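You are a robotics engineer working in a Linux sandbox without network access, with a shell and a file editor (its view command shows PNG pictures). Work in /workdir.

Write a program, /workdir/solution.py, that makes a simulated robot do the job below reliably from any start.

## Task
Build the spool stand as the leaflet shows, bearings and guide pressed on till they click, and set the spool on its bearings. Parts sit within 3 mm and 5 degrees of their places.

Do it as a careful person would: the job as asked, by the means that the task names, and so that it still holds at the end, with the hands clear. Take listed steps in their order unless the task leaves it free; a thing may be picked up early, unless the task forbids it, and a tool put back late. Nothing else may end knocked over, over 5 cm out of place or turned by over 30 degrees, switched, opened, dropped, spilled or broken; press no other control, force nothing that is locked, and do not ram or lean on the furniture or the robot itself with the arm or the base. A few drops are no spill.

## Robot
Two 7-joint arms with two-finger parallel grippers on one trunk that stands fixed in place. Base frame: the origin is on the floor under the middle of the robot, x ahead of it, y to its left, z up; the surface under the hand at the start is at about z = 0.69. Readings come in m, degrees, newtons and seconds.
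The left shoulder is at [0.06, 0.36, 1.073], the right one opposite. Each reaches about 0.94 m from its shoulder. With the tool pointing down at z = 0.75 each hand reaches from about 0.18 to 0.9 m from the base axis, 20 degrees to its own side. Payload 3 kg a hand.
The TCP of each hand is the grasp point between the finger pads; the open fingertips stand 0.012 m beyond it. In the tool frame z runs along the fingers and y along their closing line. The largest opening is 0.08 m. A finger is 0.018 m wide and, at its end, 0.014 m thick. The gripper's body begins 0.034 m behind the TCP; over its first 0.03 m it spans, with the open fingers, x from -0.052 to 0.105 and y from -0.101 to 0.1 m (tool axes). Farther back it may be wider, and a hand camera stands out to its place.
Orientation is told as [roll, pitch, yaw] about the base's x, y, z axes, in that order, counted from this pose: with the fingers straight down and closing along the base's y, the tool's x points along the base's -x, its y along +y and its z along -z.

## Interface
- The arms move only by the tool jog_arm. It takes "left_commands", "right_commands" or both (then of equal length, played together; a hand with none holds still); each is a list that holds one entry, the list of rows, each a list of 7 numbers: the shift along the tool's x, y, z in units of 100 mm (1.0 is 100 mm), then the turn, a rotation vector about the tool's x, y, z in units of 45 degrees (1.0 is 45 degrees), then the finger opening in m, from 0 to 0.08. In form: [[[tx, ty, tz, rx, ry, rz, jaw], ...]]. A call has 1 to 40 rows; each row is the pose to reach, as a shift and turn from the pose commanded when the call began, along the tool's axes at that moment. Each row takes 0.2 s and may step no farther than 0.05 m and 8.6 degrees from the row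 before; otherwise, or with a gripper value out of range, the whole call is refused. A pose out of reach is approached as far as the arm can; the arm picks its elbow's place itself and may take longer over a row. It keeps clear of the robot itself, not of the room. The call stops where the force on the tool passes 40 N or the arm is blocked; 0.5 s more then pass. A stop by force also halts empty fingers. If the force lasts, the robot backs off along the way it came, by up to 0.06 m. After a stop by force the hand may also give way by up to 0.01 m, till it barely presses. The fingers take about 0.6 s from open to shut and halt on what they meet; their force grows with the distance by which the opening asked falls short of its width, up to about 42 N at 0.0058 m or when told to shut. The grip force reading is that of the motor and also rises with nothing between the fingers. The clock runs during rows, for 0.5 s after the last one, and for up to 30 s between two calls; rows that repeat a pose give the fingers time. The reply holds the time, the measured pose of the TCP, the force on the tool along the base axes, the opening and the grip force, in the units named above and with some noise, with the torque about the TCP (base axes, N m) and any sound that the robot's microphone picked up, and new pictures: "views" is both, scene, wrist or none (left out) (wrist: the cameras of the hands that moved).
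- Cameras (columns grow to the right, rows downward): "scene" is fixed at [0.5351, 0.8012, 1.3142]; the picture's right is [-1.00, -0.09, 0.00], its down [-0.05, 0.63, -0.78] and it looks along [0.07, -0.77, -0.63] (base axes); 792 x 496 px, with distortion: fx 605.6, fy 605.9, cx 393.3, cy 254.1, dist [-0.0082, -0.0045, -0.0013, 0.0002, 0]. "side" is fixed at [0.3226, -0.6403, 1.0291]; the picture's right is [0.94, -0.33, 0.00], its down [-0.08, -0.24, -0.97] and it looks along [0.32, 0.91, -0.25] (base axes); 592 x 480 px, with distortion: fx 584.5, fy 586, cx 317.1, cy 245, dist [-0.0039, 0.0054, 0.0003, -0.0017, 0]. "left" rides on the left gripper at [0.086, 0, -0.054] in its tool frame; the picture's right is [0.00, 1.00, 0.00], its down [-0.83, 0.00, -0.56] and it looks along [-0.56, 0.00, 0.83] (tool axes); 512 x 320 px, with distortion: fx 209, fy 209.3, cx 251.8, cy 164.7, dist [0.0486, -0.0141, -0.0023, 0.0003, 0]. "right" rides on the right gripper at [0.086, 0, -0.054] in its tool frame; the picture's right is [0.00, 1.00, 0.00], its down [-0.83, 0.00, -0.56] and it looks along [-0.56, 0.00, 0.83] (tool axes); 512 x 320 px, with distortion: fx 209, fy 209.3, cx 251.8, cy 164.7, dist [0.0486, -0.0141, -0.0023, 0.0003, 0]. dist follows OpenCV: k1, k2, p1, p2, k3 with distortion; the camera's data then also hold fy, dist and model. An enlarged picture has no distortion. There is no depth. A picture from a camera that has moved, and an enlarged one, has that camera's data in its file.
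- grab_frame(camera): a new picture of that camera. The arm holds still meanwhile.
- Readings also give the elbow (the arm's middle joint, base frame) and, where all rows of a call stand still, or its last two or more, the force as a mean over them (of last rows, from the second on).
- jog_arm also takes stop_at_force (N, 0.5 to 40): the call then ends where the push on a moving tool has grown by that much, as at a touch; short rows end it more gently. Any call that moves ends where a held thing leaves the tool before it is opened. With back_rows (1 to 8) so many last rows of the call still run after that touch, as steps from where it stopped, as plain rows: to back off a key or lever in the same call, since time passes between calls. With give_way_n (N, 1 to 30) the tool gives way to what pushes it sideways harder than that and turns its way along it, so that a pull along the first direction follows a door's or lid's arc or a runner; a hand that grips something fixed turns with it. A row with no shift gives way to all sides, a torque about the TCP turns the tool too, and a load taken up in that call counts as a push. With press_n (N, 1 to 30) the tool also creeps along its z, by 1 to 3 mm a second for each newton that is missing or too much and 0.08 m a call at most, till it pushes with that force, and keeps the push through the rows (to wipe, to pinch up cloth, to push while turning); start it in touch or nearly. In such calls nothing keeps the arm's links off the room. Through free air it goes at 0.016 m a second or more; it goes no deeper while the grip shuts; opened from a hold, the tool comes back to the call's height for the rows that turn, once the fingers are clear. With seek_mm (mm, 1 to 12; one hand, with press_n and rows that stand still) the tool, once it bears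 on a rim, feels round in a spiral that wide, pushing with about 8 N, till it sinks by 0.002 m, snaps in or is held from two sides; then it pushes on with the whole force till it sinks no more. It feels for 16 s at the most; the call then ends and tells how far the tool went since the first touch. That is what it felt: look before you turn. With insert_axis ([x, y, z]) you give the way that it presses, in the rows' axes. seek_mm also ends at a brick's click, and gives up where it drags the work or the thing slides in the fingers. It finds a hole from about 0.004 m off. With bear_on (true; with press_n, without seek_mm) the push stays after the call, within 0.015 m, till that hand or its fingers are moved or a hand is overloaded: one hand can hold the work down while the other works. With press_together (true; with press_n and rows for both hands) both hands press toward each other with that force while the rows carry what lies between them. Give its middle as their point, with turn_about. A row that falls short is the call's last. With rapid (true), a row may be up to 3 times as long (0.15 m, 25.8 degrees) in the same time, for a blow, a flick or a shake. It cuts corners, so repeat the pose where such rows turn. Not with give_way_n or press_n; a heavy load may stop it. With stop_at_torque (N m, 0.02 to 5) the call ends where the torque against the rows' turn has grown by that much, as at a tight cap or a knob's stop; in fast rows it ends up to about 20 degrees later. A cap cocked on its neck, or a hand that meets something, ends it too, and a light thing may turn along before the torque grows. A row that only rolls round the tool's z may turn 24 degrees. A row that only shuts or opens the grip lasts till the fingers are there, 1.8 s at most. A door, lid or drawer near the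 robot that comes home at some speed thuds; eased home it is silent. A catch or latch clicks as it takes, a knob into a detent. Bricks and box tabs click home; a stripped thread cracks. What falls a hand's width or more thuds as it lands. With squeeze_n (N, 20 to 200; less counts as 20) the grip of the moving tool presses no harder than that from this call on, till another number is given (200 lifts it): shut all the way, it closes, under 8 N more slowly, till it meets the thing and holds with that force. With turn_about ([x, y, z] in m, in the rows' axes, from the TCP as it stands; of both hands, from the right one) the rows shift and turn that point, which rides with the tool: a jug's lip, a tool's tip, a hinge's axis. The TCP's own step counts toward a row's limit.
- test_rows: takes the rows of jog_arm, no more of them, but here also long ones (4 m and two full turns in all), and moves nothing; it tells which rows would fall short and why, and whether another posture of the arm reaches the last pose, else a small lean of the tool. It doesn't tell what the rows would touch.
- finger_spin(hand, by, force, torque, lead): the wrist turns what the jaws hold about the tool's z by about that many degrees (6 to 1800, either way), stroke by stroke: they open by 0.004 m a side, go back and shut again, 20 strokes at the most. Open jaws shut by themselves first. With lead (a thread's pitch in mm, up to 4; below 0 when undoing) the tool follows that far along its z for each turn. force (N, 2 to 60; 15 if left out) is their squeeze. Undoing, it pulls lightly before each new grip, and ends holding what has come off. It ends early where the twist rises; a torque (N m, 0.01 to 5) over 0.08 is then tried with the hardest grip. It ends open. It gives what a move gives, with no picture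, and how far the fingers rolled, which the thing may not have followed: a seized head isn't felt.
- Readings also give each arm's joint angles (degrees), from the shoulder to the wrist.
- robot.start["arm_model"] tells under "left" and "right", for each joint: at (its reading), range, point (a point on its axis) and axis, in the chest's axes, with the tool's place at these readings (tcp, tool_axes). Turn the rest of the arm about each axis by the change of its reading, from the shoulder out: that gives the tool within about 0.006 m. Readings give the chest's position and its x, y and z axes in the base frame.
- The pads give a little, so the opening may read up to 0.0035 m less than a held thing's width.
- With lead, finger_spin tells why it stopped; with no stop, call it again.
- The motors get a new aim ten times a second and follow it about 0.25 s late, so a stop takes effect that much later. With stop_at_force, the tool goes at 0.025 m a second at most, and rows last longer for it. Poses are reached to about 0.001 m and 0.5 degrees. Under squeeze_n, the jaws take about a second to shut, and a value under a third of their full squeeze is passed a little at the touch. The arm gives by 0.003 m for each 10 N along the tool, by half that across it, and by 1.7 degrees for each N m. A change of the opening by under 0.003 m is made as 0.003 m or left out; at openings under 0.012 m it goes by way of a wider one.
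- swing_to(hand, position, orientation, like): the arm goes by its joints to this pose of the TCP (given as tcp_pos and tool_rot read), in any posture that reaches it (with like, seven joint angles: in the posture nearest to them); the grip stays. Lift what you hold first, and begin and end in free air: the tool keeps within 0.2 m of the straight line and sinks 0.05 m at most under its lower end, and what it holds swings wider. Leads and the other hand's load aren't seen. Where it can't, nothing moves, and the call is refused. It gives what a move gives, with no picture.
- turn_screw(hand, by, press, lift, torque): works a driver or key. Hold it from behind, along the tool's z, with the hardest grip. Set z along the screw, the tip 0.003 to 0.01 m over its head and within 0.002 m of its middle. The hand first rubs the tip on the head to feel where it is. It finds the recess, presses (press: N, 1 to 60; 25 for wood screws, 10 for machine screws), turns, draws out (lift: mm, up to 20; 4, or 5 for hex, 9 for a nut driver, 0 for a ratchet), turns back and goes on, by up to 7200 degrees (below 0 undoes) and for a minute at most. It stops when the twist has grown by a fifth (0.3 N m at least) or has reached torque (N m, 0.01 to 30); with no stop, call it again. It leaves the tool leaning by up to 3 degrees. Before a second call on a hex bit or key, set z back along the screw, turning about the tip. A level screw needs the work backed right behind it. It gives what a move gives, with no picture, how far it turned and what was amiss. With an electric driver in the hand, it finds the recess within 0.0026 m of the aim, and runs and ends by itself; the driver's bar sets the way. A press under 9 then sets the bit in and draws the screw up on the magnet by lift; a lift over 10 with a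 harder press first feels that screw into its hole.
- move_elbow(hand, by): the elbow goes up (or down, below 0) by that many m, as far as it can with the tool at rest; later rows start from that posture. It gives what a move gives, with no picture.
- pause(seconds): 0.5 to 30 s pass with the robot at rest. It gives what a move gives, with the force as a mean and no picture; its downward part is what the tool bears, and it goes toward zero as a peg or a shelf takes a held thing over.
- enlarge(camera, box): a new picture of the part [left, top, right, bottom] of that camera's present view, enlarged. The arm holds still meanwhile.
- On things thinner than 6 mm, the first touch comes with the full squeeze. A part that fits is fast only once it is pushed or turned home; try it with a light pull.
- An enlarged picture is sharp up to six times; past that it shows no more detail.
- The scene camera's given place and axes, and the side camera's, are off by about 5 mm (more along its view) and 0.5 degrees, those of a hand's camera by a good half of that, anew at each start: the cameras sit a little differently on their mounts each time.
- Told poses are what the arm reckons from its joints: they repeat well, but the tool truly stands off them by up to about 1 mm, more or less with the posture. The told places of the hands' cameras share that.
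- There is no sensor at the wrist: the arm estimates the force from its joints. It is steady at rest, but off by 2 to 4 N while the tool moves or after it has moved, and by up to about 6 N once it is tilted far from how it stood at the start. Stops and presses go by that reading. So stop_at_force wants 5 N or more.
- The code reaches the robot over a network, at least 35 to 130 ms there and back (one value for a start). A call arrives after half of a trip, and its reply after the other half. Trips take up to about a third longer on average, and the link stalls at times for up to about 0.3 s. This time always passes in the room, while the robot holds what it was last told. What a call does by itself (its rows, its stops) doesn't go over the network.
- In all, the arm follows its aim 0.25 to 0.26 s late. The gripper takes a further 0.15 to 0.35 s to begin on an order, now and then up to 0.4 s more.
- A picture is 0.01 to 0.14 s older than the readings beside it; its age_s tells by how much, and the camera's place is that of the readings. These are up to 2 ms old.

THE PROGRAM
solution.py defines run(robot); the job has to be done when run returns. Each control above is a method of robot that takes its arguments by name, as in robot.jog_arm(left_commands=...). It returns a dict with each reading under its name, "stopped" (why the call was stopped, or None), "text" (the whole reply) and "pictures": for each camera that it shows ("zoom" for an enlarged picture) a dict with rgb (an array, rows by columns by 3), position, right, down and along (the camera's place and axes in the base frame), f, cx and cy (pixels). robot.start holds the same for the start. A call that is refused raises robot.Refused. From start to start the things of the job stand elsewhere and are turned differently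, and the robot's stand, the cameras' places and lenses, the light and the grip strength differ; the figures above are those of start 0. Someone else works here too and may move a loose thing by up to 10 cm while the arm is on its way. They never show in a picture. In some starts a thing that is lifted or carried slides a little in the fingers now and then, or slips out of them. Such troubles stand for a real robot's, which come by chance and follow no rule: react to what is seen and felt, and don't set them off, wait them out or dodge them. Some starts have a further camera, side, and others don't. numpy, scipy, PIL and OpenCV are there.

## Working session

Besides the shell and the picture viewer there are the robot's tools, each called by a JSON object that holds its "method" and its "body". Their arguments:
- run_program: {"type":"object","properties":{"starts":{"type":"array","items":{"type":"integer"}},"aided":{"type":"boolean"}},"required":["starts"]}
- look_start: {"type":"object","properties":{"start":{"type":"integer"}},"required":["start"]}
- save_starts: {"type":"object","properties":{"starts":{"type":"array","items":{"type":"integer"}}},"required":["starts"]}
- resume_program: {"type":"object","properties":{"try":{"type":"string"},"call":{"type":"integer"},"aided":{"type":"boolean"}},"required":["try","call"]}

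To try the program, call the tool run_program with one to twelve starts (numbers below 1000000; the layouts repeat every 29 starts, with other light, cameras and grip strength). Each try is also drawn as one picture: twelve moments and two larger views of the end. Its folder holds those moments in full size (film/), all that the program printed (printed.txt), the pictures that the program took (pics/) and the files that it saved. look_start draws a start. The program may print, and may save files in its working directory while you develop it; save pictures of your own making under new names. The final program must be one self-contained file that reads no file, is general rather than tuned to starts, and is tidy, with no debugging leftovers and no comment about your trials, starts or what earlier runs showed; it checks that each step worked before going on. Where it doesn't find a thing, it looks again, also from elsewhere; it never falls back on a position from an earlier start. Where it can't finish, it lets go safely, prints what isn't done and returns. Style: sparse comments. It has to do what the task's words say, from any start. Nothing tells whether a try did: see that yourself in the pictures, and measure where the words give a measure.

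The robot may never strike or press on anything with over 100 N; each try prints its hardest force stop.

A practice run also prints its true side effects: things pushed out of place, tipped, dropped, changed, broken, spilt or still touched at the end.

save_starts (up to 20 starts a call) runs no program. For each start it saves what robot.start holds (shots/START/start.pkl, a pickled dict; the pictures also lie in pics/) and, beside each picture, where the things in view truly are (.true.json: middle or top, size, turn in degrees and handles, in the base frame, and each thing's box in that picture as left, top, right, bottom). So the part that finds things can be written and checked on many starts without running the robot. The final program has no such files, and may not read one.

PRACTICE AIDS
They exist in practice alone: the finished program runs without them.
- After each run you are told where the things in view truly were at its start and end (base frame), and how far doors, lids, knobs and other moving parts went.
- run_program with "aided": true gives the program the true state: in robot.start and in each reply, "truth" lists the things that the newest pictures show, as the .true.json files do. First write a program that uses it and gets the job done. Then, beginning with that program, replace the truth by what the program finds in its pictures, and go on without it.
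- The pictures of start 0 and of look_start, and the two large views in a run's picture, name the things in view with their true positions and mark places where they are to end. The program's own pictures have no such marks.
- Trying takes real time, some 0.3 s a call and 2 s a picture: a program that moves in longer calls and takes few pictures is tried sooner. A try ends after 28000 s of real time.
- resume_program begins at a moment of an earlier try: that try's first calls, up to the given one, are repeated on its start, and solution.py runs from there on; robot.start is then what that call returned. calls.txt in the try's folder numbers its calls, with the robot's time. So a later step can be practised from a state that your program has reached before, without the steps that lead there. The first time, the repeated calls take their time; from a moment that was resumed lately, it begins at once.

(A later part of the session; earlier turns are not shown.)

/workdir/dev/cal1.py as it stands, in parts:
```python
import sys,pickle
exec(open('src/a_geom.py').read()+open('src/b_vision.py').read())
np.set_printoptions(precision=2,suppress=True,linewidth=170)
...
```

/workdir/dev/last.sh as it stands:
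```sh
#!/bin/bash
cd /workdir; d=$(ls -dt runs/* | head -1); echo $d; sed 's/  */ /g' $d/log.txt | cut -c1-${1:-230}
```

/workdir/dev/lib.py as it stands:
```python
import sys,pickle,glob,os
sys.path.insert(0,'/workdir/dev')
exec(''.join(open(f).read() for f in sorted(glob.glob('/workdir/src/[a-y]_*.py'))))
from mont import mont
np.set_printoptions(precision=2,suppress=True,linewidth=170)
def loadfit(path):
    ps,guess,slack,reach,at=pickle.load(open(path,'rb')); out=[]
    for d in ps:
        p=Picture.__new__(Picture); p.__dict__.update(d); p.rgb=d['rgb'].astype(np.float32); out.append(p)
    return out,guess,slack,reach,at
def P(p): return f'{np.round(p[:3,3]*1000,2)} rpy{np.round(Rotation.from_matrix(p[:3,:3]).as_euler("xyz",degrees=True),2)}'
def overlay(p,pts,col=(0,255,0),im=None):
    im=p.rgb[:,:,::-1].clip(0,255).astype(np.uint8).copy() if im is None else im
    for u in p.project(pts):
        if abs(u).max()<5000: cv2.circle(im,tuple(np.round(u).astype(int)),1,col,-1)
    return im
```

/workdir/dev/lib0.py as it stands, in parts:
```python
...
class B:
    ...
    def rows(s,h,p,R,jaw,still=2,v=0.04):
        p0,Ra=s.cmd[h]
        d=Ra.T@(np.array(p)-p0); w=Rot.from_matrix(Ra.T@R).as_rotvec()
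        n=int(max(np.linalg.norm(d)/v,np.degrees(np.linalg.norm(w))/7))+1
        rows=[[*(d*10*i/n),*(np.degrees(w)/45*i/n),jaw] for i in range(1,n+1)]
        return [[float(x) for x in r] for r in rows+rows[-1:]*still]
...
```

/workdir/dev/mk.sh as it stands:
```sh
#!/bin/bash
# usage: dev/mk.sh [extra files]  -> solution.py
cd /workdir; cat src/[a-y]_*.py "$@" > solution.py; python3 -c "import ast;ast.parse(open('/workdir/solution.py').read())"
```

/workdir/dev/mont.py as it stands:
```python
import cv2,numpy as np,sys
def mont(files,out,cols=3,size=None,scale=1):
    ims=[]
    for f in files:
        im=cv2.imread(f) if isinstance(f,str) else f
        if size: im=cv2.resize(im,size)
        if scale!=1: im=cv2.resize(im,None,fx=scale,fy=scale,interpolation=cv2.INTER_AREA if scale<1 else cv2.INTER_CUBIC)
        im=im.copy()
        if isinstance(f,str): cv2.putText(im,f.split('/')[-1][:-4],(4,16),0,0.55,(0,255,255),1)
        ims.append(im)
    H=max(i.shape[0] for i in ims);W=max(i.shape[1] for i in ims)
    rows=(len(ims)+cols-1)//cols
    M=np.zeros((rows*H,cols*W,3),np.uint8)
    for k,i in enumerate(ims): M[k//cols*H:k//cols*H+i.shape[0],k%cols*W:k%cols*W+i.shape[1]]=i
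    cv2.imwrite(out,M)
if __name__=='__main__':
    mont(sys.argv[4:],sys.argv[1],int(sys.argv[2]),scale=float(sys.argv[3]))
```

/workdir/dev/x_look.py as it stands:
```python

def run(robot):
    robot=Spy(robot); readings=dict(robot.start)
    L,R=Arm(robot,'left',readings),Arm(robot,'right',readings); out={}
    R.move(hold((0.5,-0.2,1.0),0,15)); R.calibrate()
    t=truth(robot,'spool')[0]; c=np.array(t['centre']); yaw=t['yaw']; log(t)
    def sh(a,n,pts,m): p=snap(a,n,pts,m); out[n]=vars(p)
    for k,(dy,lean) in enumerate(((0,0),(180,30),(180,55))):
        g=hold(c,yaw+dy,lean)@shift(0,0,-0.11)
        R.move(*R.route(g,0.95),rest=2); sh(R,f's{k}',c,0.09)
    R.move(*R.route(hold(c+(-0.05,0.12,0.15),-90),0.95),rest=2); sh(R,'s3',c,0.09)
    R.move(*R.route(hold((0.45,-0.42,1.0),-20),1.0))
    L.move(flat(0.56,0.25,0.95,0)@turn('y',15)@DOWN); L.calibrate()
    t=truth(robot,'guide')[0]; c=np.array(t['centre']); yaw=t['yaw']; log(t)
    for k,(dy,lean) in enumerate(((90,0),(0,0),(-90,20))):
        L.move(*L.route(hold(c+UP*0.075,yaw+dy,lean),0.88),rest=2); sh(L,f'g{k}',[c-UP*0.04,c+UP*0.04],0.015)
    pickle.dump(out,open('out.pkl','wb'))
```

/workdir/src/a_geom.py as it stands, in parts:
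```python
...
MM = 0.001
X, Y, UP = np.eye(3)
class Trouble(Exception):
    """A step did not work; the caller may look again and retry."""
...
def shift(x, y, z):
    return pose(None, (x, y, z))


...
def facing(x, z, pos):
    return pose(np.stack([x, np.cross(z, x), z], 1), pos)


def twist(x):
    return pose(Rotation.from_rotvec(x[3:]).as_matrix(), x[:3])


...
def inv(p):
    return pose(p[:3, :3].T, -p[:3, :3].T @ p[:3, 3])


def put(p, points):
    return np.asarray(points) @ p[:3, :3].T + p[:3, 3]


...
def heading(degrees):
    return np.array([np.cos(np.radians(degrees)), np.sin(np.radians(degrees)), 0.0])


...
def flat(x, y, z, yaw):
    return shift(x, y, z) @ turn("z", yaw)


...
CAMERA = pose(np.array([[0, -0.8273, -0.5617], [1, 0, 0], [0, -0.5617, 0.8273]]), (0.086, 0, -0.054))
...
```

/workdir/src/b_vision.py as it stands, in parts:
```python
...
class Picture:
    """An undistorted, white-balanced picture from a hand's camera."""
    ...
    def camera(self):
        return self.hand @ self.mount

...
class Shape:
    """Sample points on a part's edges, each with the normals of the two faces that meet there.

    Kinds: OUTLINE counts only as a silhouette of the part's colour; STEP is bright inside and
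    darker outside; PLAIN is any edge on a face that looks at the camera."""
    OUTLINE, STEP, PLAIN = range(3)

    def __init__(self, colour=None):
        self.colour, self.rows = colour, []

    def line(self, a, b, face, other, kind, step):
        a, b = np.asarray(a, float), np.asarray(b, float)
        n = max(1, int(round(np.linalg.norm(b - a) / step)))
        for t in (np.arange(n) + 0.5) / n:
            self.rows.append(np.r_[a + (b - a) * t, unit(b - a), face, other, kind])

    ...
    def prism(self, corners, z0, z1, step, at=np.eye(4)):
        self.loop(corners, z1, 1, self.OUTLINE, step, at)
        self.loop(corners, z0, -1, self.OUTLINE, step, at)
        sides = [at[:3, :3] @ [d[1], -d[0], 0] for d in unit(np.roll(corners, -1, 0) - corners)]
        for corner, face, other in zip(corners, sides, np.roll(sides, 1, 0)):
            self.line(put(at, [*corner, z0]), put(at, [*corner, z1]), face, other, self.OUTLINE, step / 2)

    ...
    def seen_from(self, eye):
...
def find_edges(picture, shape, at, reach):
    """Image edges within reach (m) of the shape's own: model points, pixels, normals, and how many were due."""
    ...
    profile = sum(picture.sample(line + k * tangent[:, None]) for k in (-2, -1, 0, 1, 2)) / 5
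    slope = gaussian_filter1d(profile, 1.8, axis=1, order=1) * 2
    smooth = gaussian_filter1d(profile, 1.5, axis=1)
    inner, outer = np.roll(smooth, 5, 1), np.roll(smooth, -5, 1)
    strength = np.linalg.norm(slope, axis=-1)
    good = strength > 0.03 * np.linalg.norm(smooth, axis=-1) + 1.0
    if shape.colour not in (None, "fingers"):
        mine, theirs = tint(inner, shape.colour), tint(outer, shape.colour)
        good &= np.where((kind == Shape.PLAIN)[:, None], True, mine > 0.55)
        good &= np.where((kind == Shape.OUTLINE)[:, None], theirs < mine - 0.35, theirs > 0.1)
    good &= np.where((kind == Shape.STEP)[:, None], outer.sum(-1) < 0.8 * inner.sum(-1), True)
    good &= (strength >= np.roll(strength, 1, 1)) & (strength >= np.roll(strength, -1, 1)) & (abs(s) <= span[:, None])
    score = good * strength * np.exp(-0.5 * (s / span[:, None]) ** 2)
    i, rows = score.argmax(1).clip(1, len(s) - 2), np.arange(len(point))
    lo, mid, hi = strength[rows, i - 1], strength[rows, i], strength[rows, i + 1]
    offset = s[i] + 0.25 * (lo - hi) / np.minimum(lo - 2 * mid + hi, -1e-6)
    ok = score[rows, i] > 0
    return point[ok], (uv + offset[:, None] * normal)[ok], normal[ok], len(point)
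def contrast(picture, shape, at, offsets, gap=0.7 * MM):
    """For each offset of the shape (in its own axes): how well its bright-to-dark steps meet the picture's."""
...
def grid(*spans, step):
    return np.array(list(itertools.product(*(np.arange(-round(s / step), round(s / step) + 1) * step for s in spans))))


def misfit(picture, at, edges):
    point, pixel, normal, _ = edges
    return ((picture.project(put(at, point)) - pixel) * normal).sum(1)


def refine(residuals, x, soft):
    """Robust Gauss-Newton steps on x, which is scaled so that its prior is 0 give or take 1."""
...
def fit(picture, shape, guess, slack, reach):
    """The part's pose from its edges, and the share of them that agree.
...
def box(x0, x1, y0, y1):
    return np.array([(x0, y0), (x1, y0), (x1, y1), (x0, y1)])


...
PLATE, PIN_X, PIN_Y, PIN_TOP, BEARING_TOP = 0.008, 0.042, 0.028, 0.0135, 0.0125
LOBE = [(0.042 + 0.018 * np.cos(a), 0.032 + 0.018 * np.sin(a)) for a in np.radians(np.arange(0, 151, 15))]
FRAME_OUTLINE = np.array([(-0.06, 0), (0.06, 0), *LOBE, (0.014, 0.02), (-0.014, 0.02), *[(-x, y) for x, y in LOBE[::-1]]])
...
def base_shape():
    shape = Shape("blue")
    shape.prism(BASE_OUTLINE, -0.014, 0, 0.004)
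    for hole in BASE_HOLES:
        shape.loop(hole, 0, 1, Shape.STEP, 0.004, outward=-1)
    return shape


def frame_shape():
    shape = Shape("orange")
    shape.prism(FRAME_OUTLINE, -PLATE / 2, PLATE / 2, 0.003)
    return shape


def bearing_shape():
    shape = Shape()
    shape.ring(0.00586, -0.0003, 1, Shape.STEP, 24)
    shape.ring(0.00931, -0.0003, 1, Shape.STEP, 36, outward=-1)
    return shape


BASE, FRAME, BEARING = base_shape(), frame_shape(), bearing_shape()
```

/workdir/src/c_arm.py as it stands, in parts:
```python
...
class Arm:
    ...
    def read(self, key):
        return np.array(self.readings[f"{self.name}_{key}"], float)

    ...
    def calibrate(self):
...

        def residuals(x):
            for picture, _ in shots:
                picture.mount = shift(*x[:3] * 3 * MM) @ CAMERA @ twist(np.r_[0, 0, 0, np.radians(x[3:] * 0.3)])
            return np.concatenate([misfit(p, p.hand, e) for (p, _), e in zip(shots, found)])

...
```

```bash
cd /workdir; dev/last.sh 170 | tail -12; d=$(ls -dt runs/* | head -1); python3 dev/mont.py pics/a.png 3 0.9 $d/[sg][0-9].png
```

```text
runs/014_start25
[1] jog r t=1.8 [ 500.2 -199.9 1000.2] [ 0. 14.8 -0.1] F [0.6 0. 1.4] w 0.0799 
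[2] jog r t=3.6 [ 500. -200.1 1000. ] [ 0. 14.9 -0.1] F [0.5 0.1 0.7] w 0.0302 
[4] jog r t=5.4 [ 500.1 -200.1 1000.1] [ 0. 14.8 -0.1] F [0.6 0.3 0.6] w 0.0799 [ WARN:0@0.012] global loadsave.cpp:275 findDecoder imread_('runs/014_start25/[sg][0-9].png'): can't open/read file: check file path/integrity
Traceback (most recent call last):
  File "/workdir/dev/mont.py", line 17, in <module>
    mont(sys.argv[4:],sys.argv[1],int(sys.argv[2]),scale=float(sys.argv[3]))
    ~~~~^^^^^^^^^^^^^^^^^^^^^^^^^^^^^^^^^^^^^^^^^^^^^^^^^^^^^^^^^^^^^^^^^^^^
  File "/workdir/dev/mont.py", line 7, in mont
    if scale!=1: im=cv2.resize(im,None,fx=scale,fy=scale,interpolation=cv2.INTER_AREA if scale<1 else cv2.INTER_CUBIC)
                    ~~~~~~~~~~^^^^^^^^^^^^^^^^^^^^^^^^^^^^^^^^^^^^^^^^^^^^^^^^^^^^^^^^^^^^^^^^^^^^^^^^^^^^^^^^^^^^^^^^
cv2.error: OpenCV(4.12.0) /io/opencv/modules/imgproc/src/resize.cpp:4208: error: (-215:Assertion failed) !ssize.empty() in function 'resize'
```

View /workdir/pics/a.png

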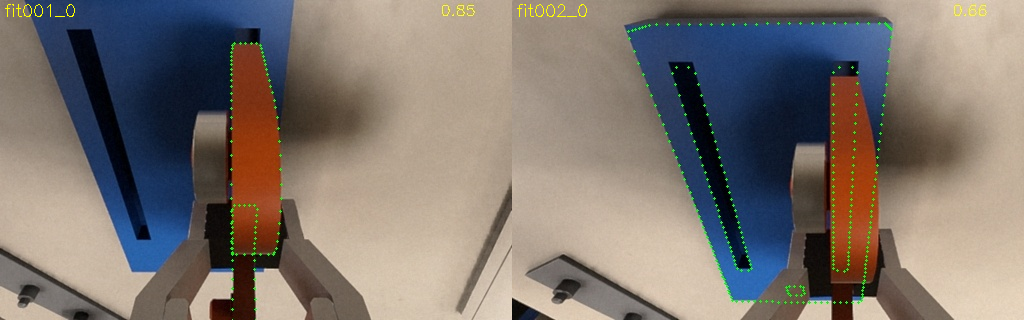

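```bash
cd /workdir; python3 - <<'EOF'
s=open('src/c_arm.py').read()
a=s.index('        def residuals(x):')
s=s[:a]+'''        def remount(x):
            for picture, _ in shots:
                picture.mount = shift(*x[:3] * 3 * MM) @ CAMERA @ twist(np.r_[0, 0, 0, np.radians(x[3:] * 0.3)])

        def residuals(x):
            remount(x)
            return np.concatenate([misfit(p, p.hand, e) for (p, _), e in zip(shots, found)])

        offsets = grid(0.012, 0.012, 0.012, step=MM)
        score = sum(contrast(p, shape, p.hand, offsets, MM) for p, shape in shots)
        x = np.r_[-offsets[score.argmax()] / (3 * MM), 0, 0, 0]
        for reach in (0.002, 0.0015, 0.001, 0.0005):
            remount(x)
            found = [find_edges(p, shape, p.hand, reach) for p, shape in shots]
            x = refine(residuals, x, 1.0)
        if (abs(residuals(x)) < 1).sum() < 0.5 * sum(e[3] for e in found):
            raise Trouble(f"the {self.name} camera does not show the fingers clearly")
        self.mount = shots[0][0].mount
'''
open('src/c_arm.py','w').write(s)
EOF
dev/mk.sh dev/hooks.py dev/x_look.py
```

```text
(no output)
```

{"method": "run_program", "body": {"starts": [25], "aided": true}}

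```text
start 25: the program ran to its end; ended at 62 s after 27 calls; force stops 0; side effects: none; picture: runs/015_start25/film.png
truly, at the start (base frame, m): stand base middle [0.782, 0.087, 0.698], turned 108.0 degrees; side frame middle [0.595, 0.349, 0.699], turned -70.0 degrees; side frame middle [0.645, 0.085, 0.699], turned -90.0 degrees; sample spool middle [0.762, -0.17, 0.766], turned 0.0 degrees; ball bearing middle [0.546, 0.029, 0.705], turned -91.0 degrees; ball bearing middle [0.546, -0.024, 0.705], turned -91.0 degrees; ball bearing middle [0.545, -0.077, 0.705], turned -91.0 degrees; ball bearing middle [0.544, -0.13, 0.705], turned -91.0 degrees; filament guide middle [0.544, -0.183, 0.733], turned -91.0 degrees; spool cradle middle [0.762, -0.17, 0.698], turned 0.0 degrees; peg board middle [0.545, -0.077, 0.699], turned -91.0 degrees; roller middle [0.815, -0.589, 0.749], turned -90.0 degrees
truly, at the end (base frame, m): stand base middle [0.782, 0.087, 0.698], turned 108.0 degrees; side frame middle [0.595, 0.349, 0.699], turned -70.0 degrees; side frame middle [0.645, 0.085, 0.699], turned -90.0 degrees; sample spool middle [0.762, -0.17, 0.766], turned 0.0 degrees; ball bearing middle [0.546, 0.029, 0.705], turned -91.0 degrees; ball bearing middle [0.546, -0.024, 0.705], turned -91.0 degrees; ball bearing middle [0.545, -0.077, 0.705], turned -91.0 degrees; ball bearing middle [0.544, -0.13, 0.705], turned -91.0 degrees; filament guide middle [0.544, -0.183, 0.733], turned -91.0 degrees; peg board middle [0.545, -0.077, 0.699], turned -91.0 degrees; spool cradle middle [0.762, -0.17, 0.698], turned 0.0 degrees
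```

```bash
cd /workdir; dev/last.sh 170 | tail -14; d=$(ls -dt runs/* | head -1); python3 dev/mont.py pics/a.png 4 0.8 $d/[sg][0-9].png
```

```text
[6] jog r t=10.6 [ 761.6 -169.8 876.2] [0.2 0.1 0. ] F [-0.1 1. 0. ] w 0.0799 
[8] jog r t=16.7 [ 713.4 -170. 950.2] [ -8. 28.2 156.8] F [-0.7 -0.8 -0.7] w 0.0799 
[9] jog r t=18.8 [ 706.9 -169.4 861.4] [ -0.3 30.2 179.9] F [-0.9 0.3 -1.2] w 0.0799 
[11] jog r t=22.5 [ 671.3 -169.3 829.4] [ -0.1 55. 179.7] F [-1.4 0.7 -1.6] w 0.0799 
[13] jog r t=28.6 [ 694.8 -100.5 949.7] [-34.4 -21. 17.8] F [-1.5 -0.9 -1.1] w 0.0799 
[14] jog r t=33.4 [711.5 -49.7 916. ] [ -0.1 0. -89.9] F [-0.3 0.8 -0.3] w 0.0799 
[16] jog r t=39.8 [ 449.9 -419.7 999.7] [ 0.1 -0.2 -20. ] F [-1.4 0.9 -0.9] w 0.0799 
[17] jog l t=41.2 [559.6 250. 949.7] [-0.2 14.9 -0.2] F [ 2.5 0. -1.1] w 0.0799 
[18] jog l t=42.8 [559.6 249.9 949.8] [-0.2 14.9 -0.2] F [ 2.5 0.1 -1. ] w 0.0295 
[20] jog l t=44.8 [559.6 249.9 949.8] [-0.2 14.9 -0.2] F [ 2.6 0. -1.1] w 0.0796 
[21] {'name': 'filament guide', 'centre': [0.544, -0.183, 0.733], 'size': [0.01, 0.022, 0.078], 'yaw': -91.0, 'tilt': 0, 'foot_top_z': [0.694, 0.772]}
[22] jog l t=51.3 [ 544.2 -183. 808.1] [ 0. 0. -1.1] F [2.4 0.1 1.4] w 0.0796 
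[24] jog l t=56.4 [ 543.9 -182.6 807.3] [ 0.2 0.1 -91.1] F [ 1.9 1.4 -0.6] w 0.0796 
[26] jog l t=62.2 [ 544.1 -183. 807.8] [ -0.2 20. 179. ] F [ 2.4 2.5 -0.6] w 0.0796 
```

View /workdir/pics/a.png

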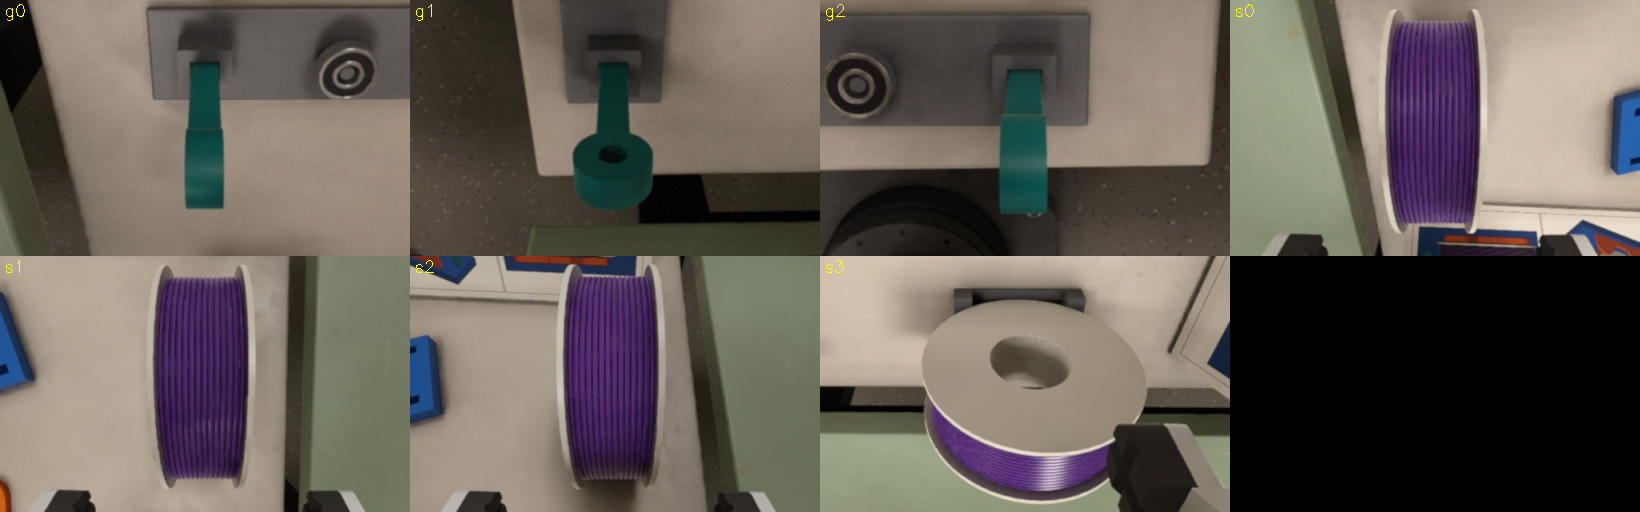

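```bash
cd /workdir; python3 - <<'EOF'
s=open('src/b_vision.py').read()
s=s.replace('''    Kinds: OUTLINE counts only as a silhouette of the part's colour; STEP is bright inside and
    darker outside; PLAIN is any edge on a face that looks at the camera."""
    OUTLINE, STEP, PLAIN = range(3)''','''    An OUTLINE is a silhouette of the part's colour. On a face that looks at the camera, a BORDER
    is where that colour ends and a STEP is where it gets darker."""
    OUTLINE, BORDER, STEP = range(3)''')
s=s.replace('''        good &= np.where((kind == Shape.PLAIN)[:, None], True, mine > 0.55)
        good &= np.where((kind == Shape.OUTLINE)[:, None], theirs < mine - 0.35, theirs > 0.1)''','''        good &= (mine > 0.55) & np.where((kind == Shape.STEP)[:, None], theirs > 0.1, theirs < mine - 0.35)''')
s=s.replace('''BASE, FRAME, BEARING = base_shape(), frame_shape(), bearing_shape()''','''def circle(radius, n):
    return np.array([heading(a)[:2] * radius for a in np.arange(n) * 360 / n])


def guide_shape():
    shape = Shape("teal")
    shape.prism(box(-0.005, 0.005, -0.005, 0.005), 0, 0.055, 0.003)
    shape.prism(circle(0.011, 24), -0.005, 0.005, 0.003, facing(Y, X, (0, 0, EYE)))
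    return shape


def spool_shape(radius=0.062, half=0.02):
    shape = Shape("purple")
    for a in range(0, 360, 5):
        out = heading(a)
        shape.line(out * radius - UP * half, out * radius + UP * half, heading(a - 2.5), heading(a + 2.5), Shape.OUTLINE, 0.003)
        for side in (-1, 1):
            shape.rows.append(np.r_[out * radius + UP * side * half, heading(a + 90), out, UP * side, Shape.BORDER])
    return shape


BASE, FRAME, BEARING, GUIDE, SPOOL = base_shape(), frame_shape(), bearing_shape(), guide_shape(), spool_shape()''')
s=s.replace("LOBE = [","EYE = 0.067\nLOBE = [")
open('src/b_vision.py','w').write(s)
EOF
cat > dev/t1.py <<'EOF'
from lib import *
O=pickle.load(open('runs/015_start25/out.pkl','rb')); ims=[]
def pc(d): p=Picture.__new__(Picture); p.__dict__.update(d); p.rgb=p.rgb/np.float32([1.08,1,0.92]); return p
S=facing(X,Y,(0.762,-0.17,0.766))
for r,h in((0.062,0.02),(0.064,0.02),(0.062,0.019),(0.064,0.019)):
    sh=spool_shape(r,h)
    for k in range(3):
        p=pc(O[f's{k}']); at,s=fit(p,sh,S,(0.004,0.004,0.004,2,2,0),0.004); print(r,h,round(s,2),P(at))
        if (r,h)==(0.062,0.02): ims.append(overlay(p,put(at,sh.seen_from(put(inv(at),p.camera[:3,3]))[0])))
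G=flat(0.544,-0.183,0.694,-91)
for k in range(3):
    p=pc(O[f'g{k}']); at,s=fit(p,GUIDE,G,(0.003,0.003,0.002,1,1,2),0.003); print(round(s,2),P(at))
    ims.append(overlay(p,put(at,GUIDE.seen_from(put(inv(at),p.camera[:3,3]))[0])))
mont([cv2.resize(i[:,130:380],None,fx=1.5,fy=1.5) for i in ims[:2]+ims[3:5]],'pics/a.png',4)
EOF
python3 dev/t1.py
```

```text
0.062 0.02 0.81 [ 760.44 -168.83  770.8 ] rpy[-89.99  -0.     0.31]
0.062 0.02 0.58 [ 760.34 -168.44  767.96] rpy[-88.01   0.    -0.22]
0.062 0.02 0.58 [ 763.05 -168.91  767.72] rpy[-88.76  -0.     0.46]
0.064 0.02 0.77 [ 762.92 -169.8   765.96] rpy[-91.34   0.     0.36]
0.064 0.02 0.73 [ 761.74 -169.24  765.42] rpy[-88.74  -0.     0.11]
0.064 0.02 0.54 [ 762.59 -167.87  765.38] rpy[-87.8   -0.01   0.56]
0.062 0.019 0.97 [ 760.49 -169.89  770.55] rpy[-89.86  -0.     0.32]
0.062 0.019 0.65 [ 761.41 -168.95  771.43] rpy[-88.35  -0.01   0.36]
0.062 0.019 0.73 [ 763.18 -168.26  767.61] rpy[-89.22  -0.     0.34]
0.064 0.019 0.79 [ 762.69 -170.24  766.16] rpy[-90.52   0.     0.44]
0.064 0.019 0.73 [ 761.76 -169.44  765.46] rpy[-90.03   0.     0.3 ]
0.064 0.019 0.46 [ 759.64 -168.    768.03] rpy[-88.32  -0.01   0.67]
0.65 [ 545.84 -183.16  692.31] rpy[  0.36  -0.14 -90.78]
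0.55 [ 544.22 -182.89  693.79] rpy[  0.59  -0.02 -90.02]
0.64 [ 541.52 -182.94  692.62] rpy[ -0.98  -0.15 -91.04]
```

View /workdir/pics/a.png

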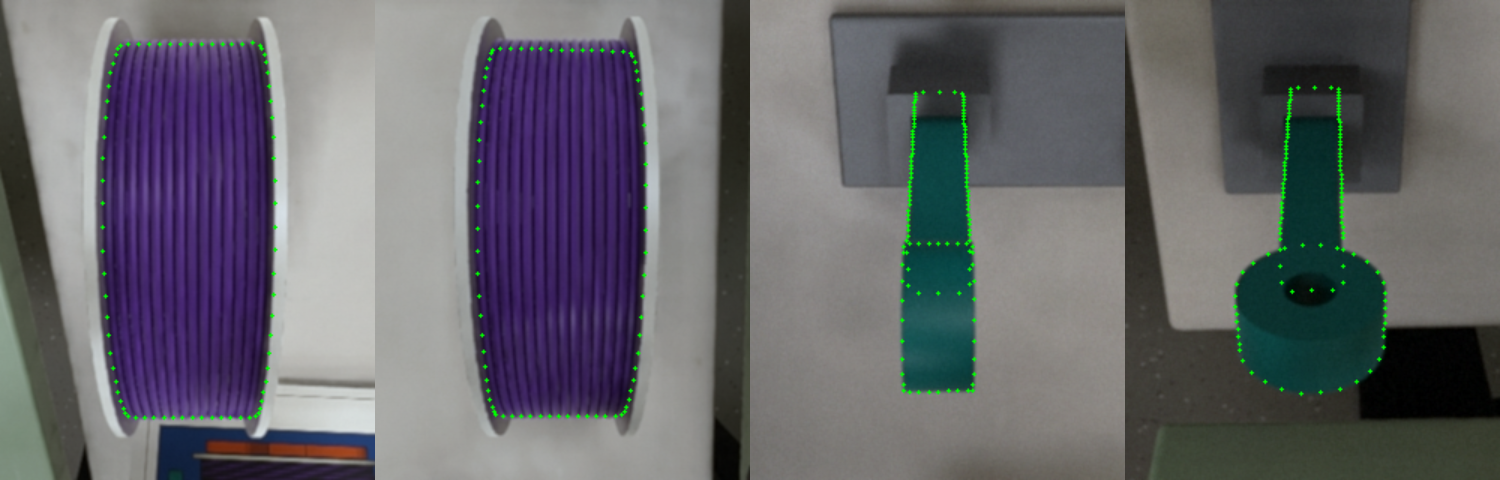

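```bash
cd /workdir; python3 dev/mont.py pics/a.png 6 0.5 $(for i in $(seq 0 28); do ls shots/$i/pics/*left.png; done)
```

```text
(no output)
```

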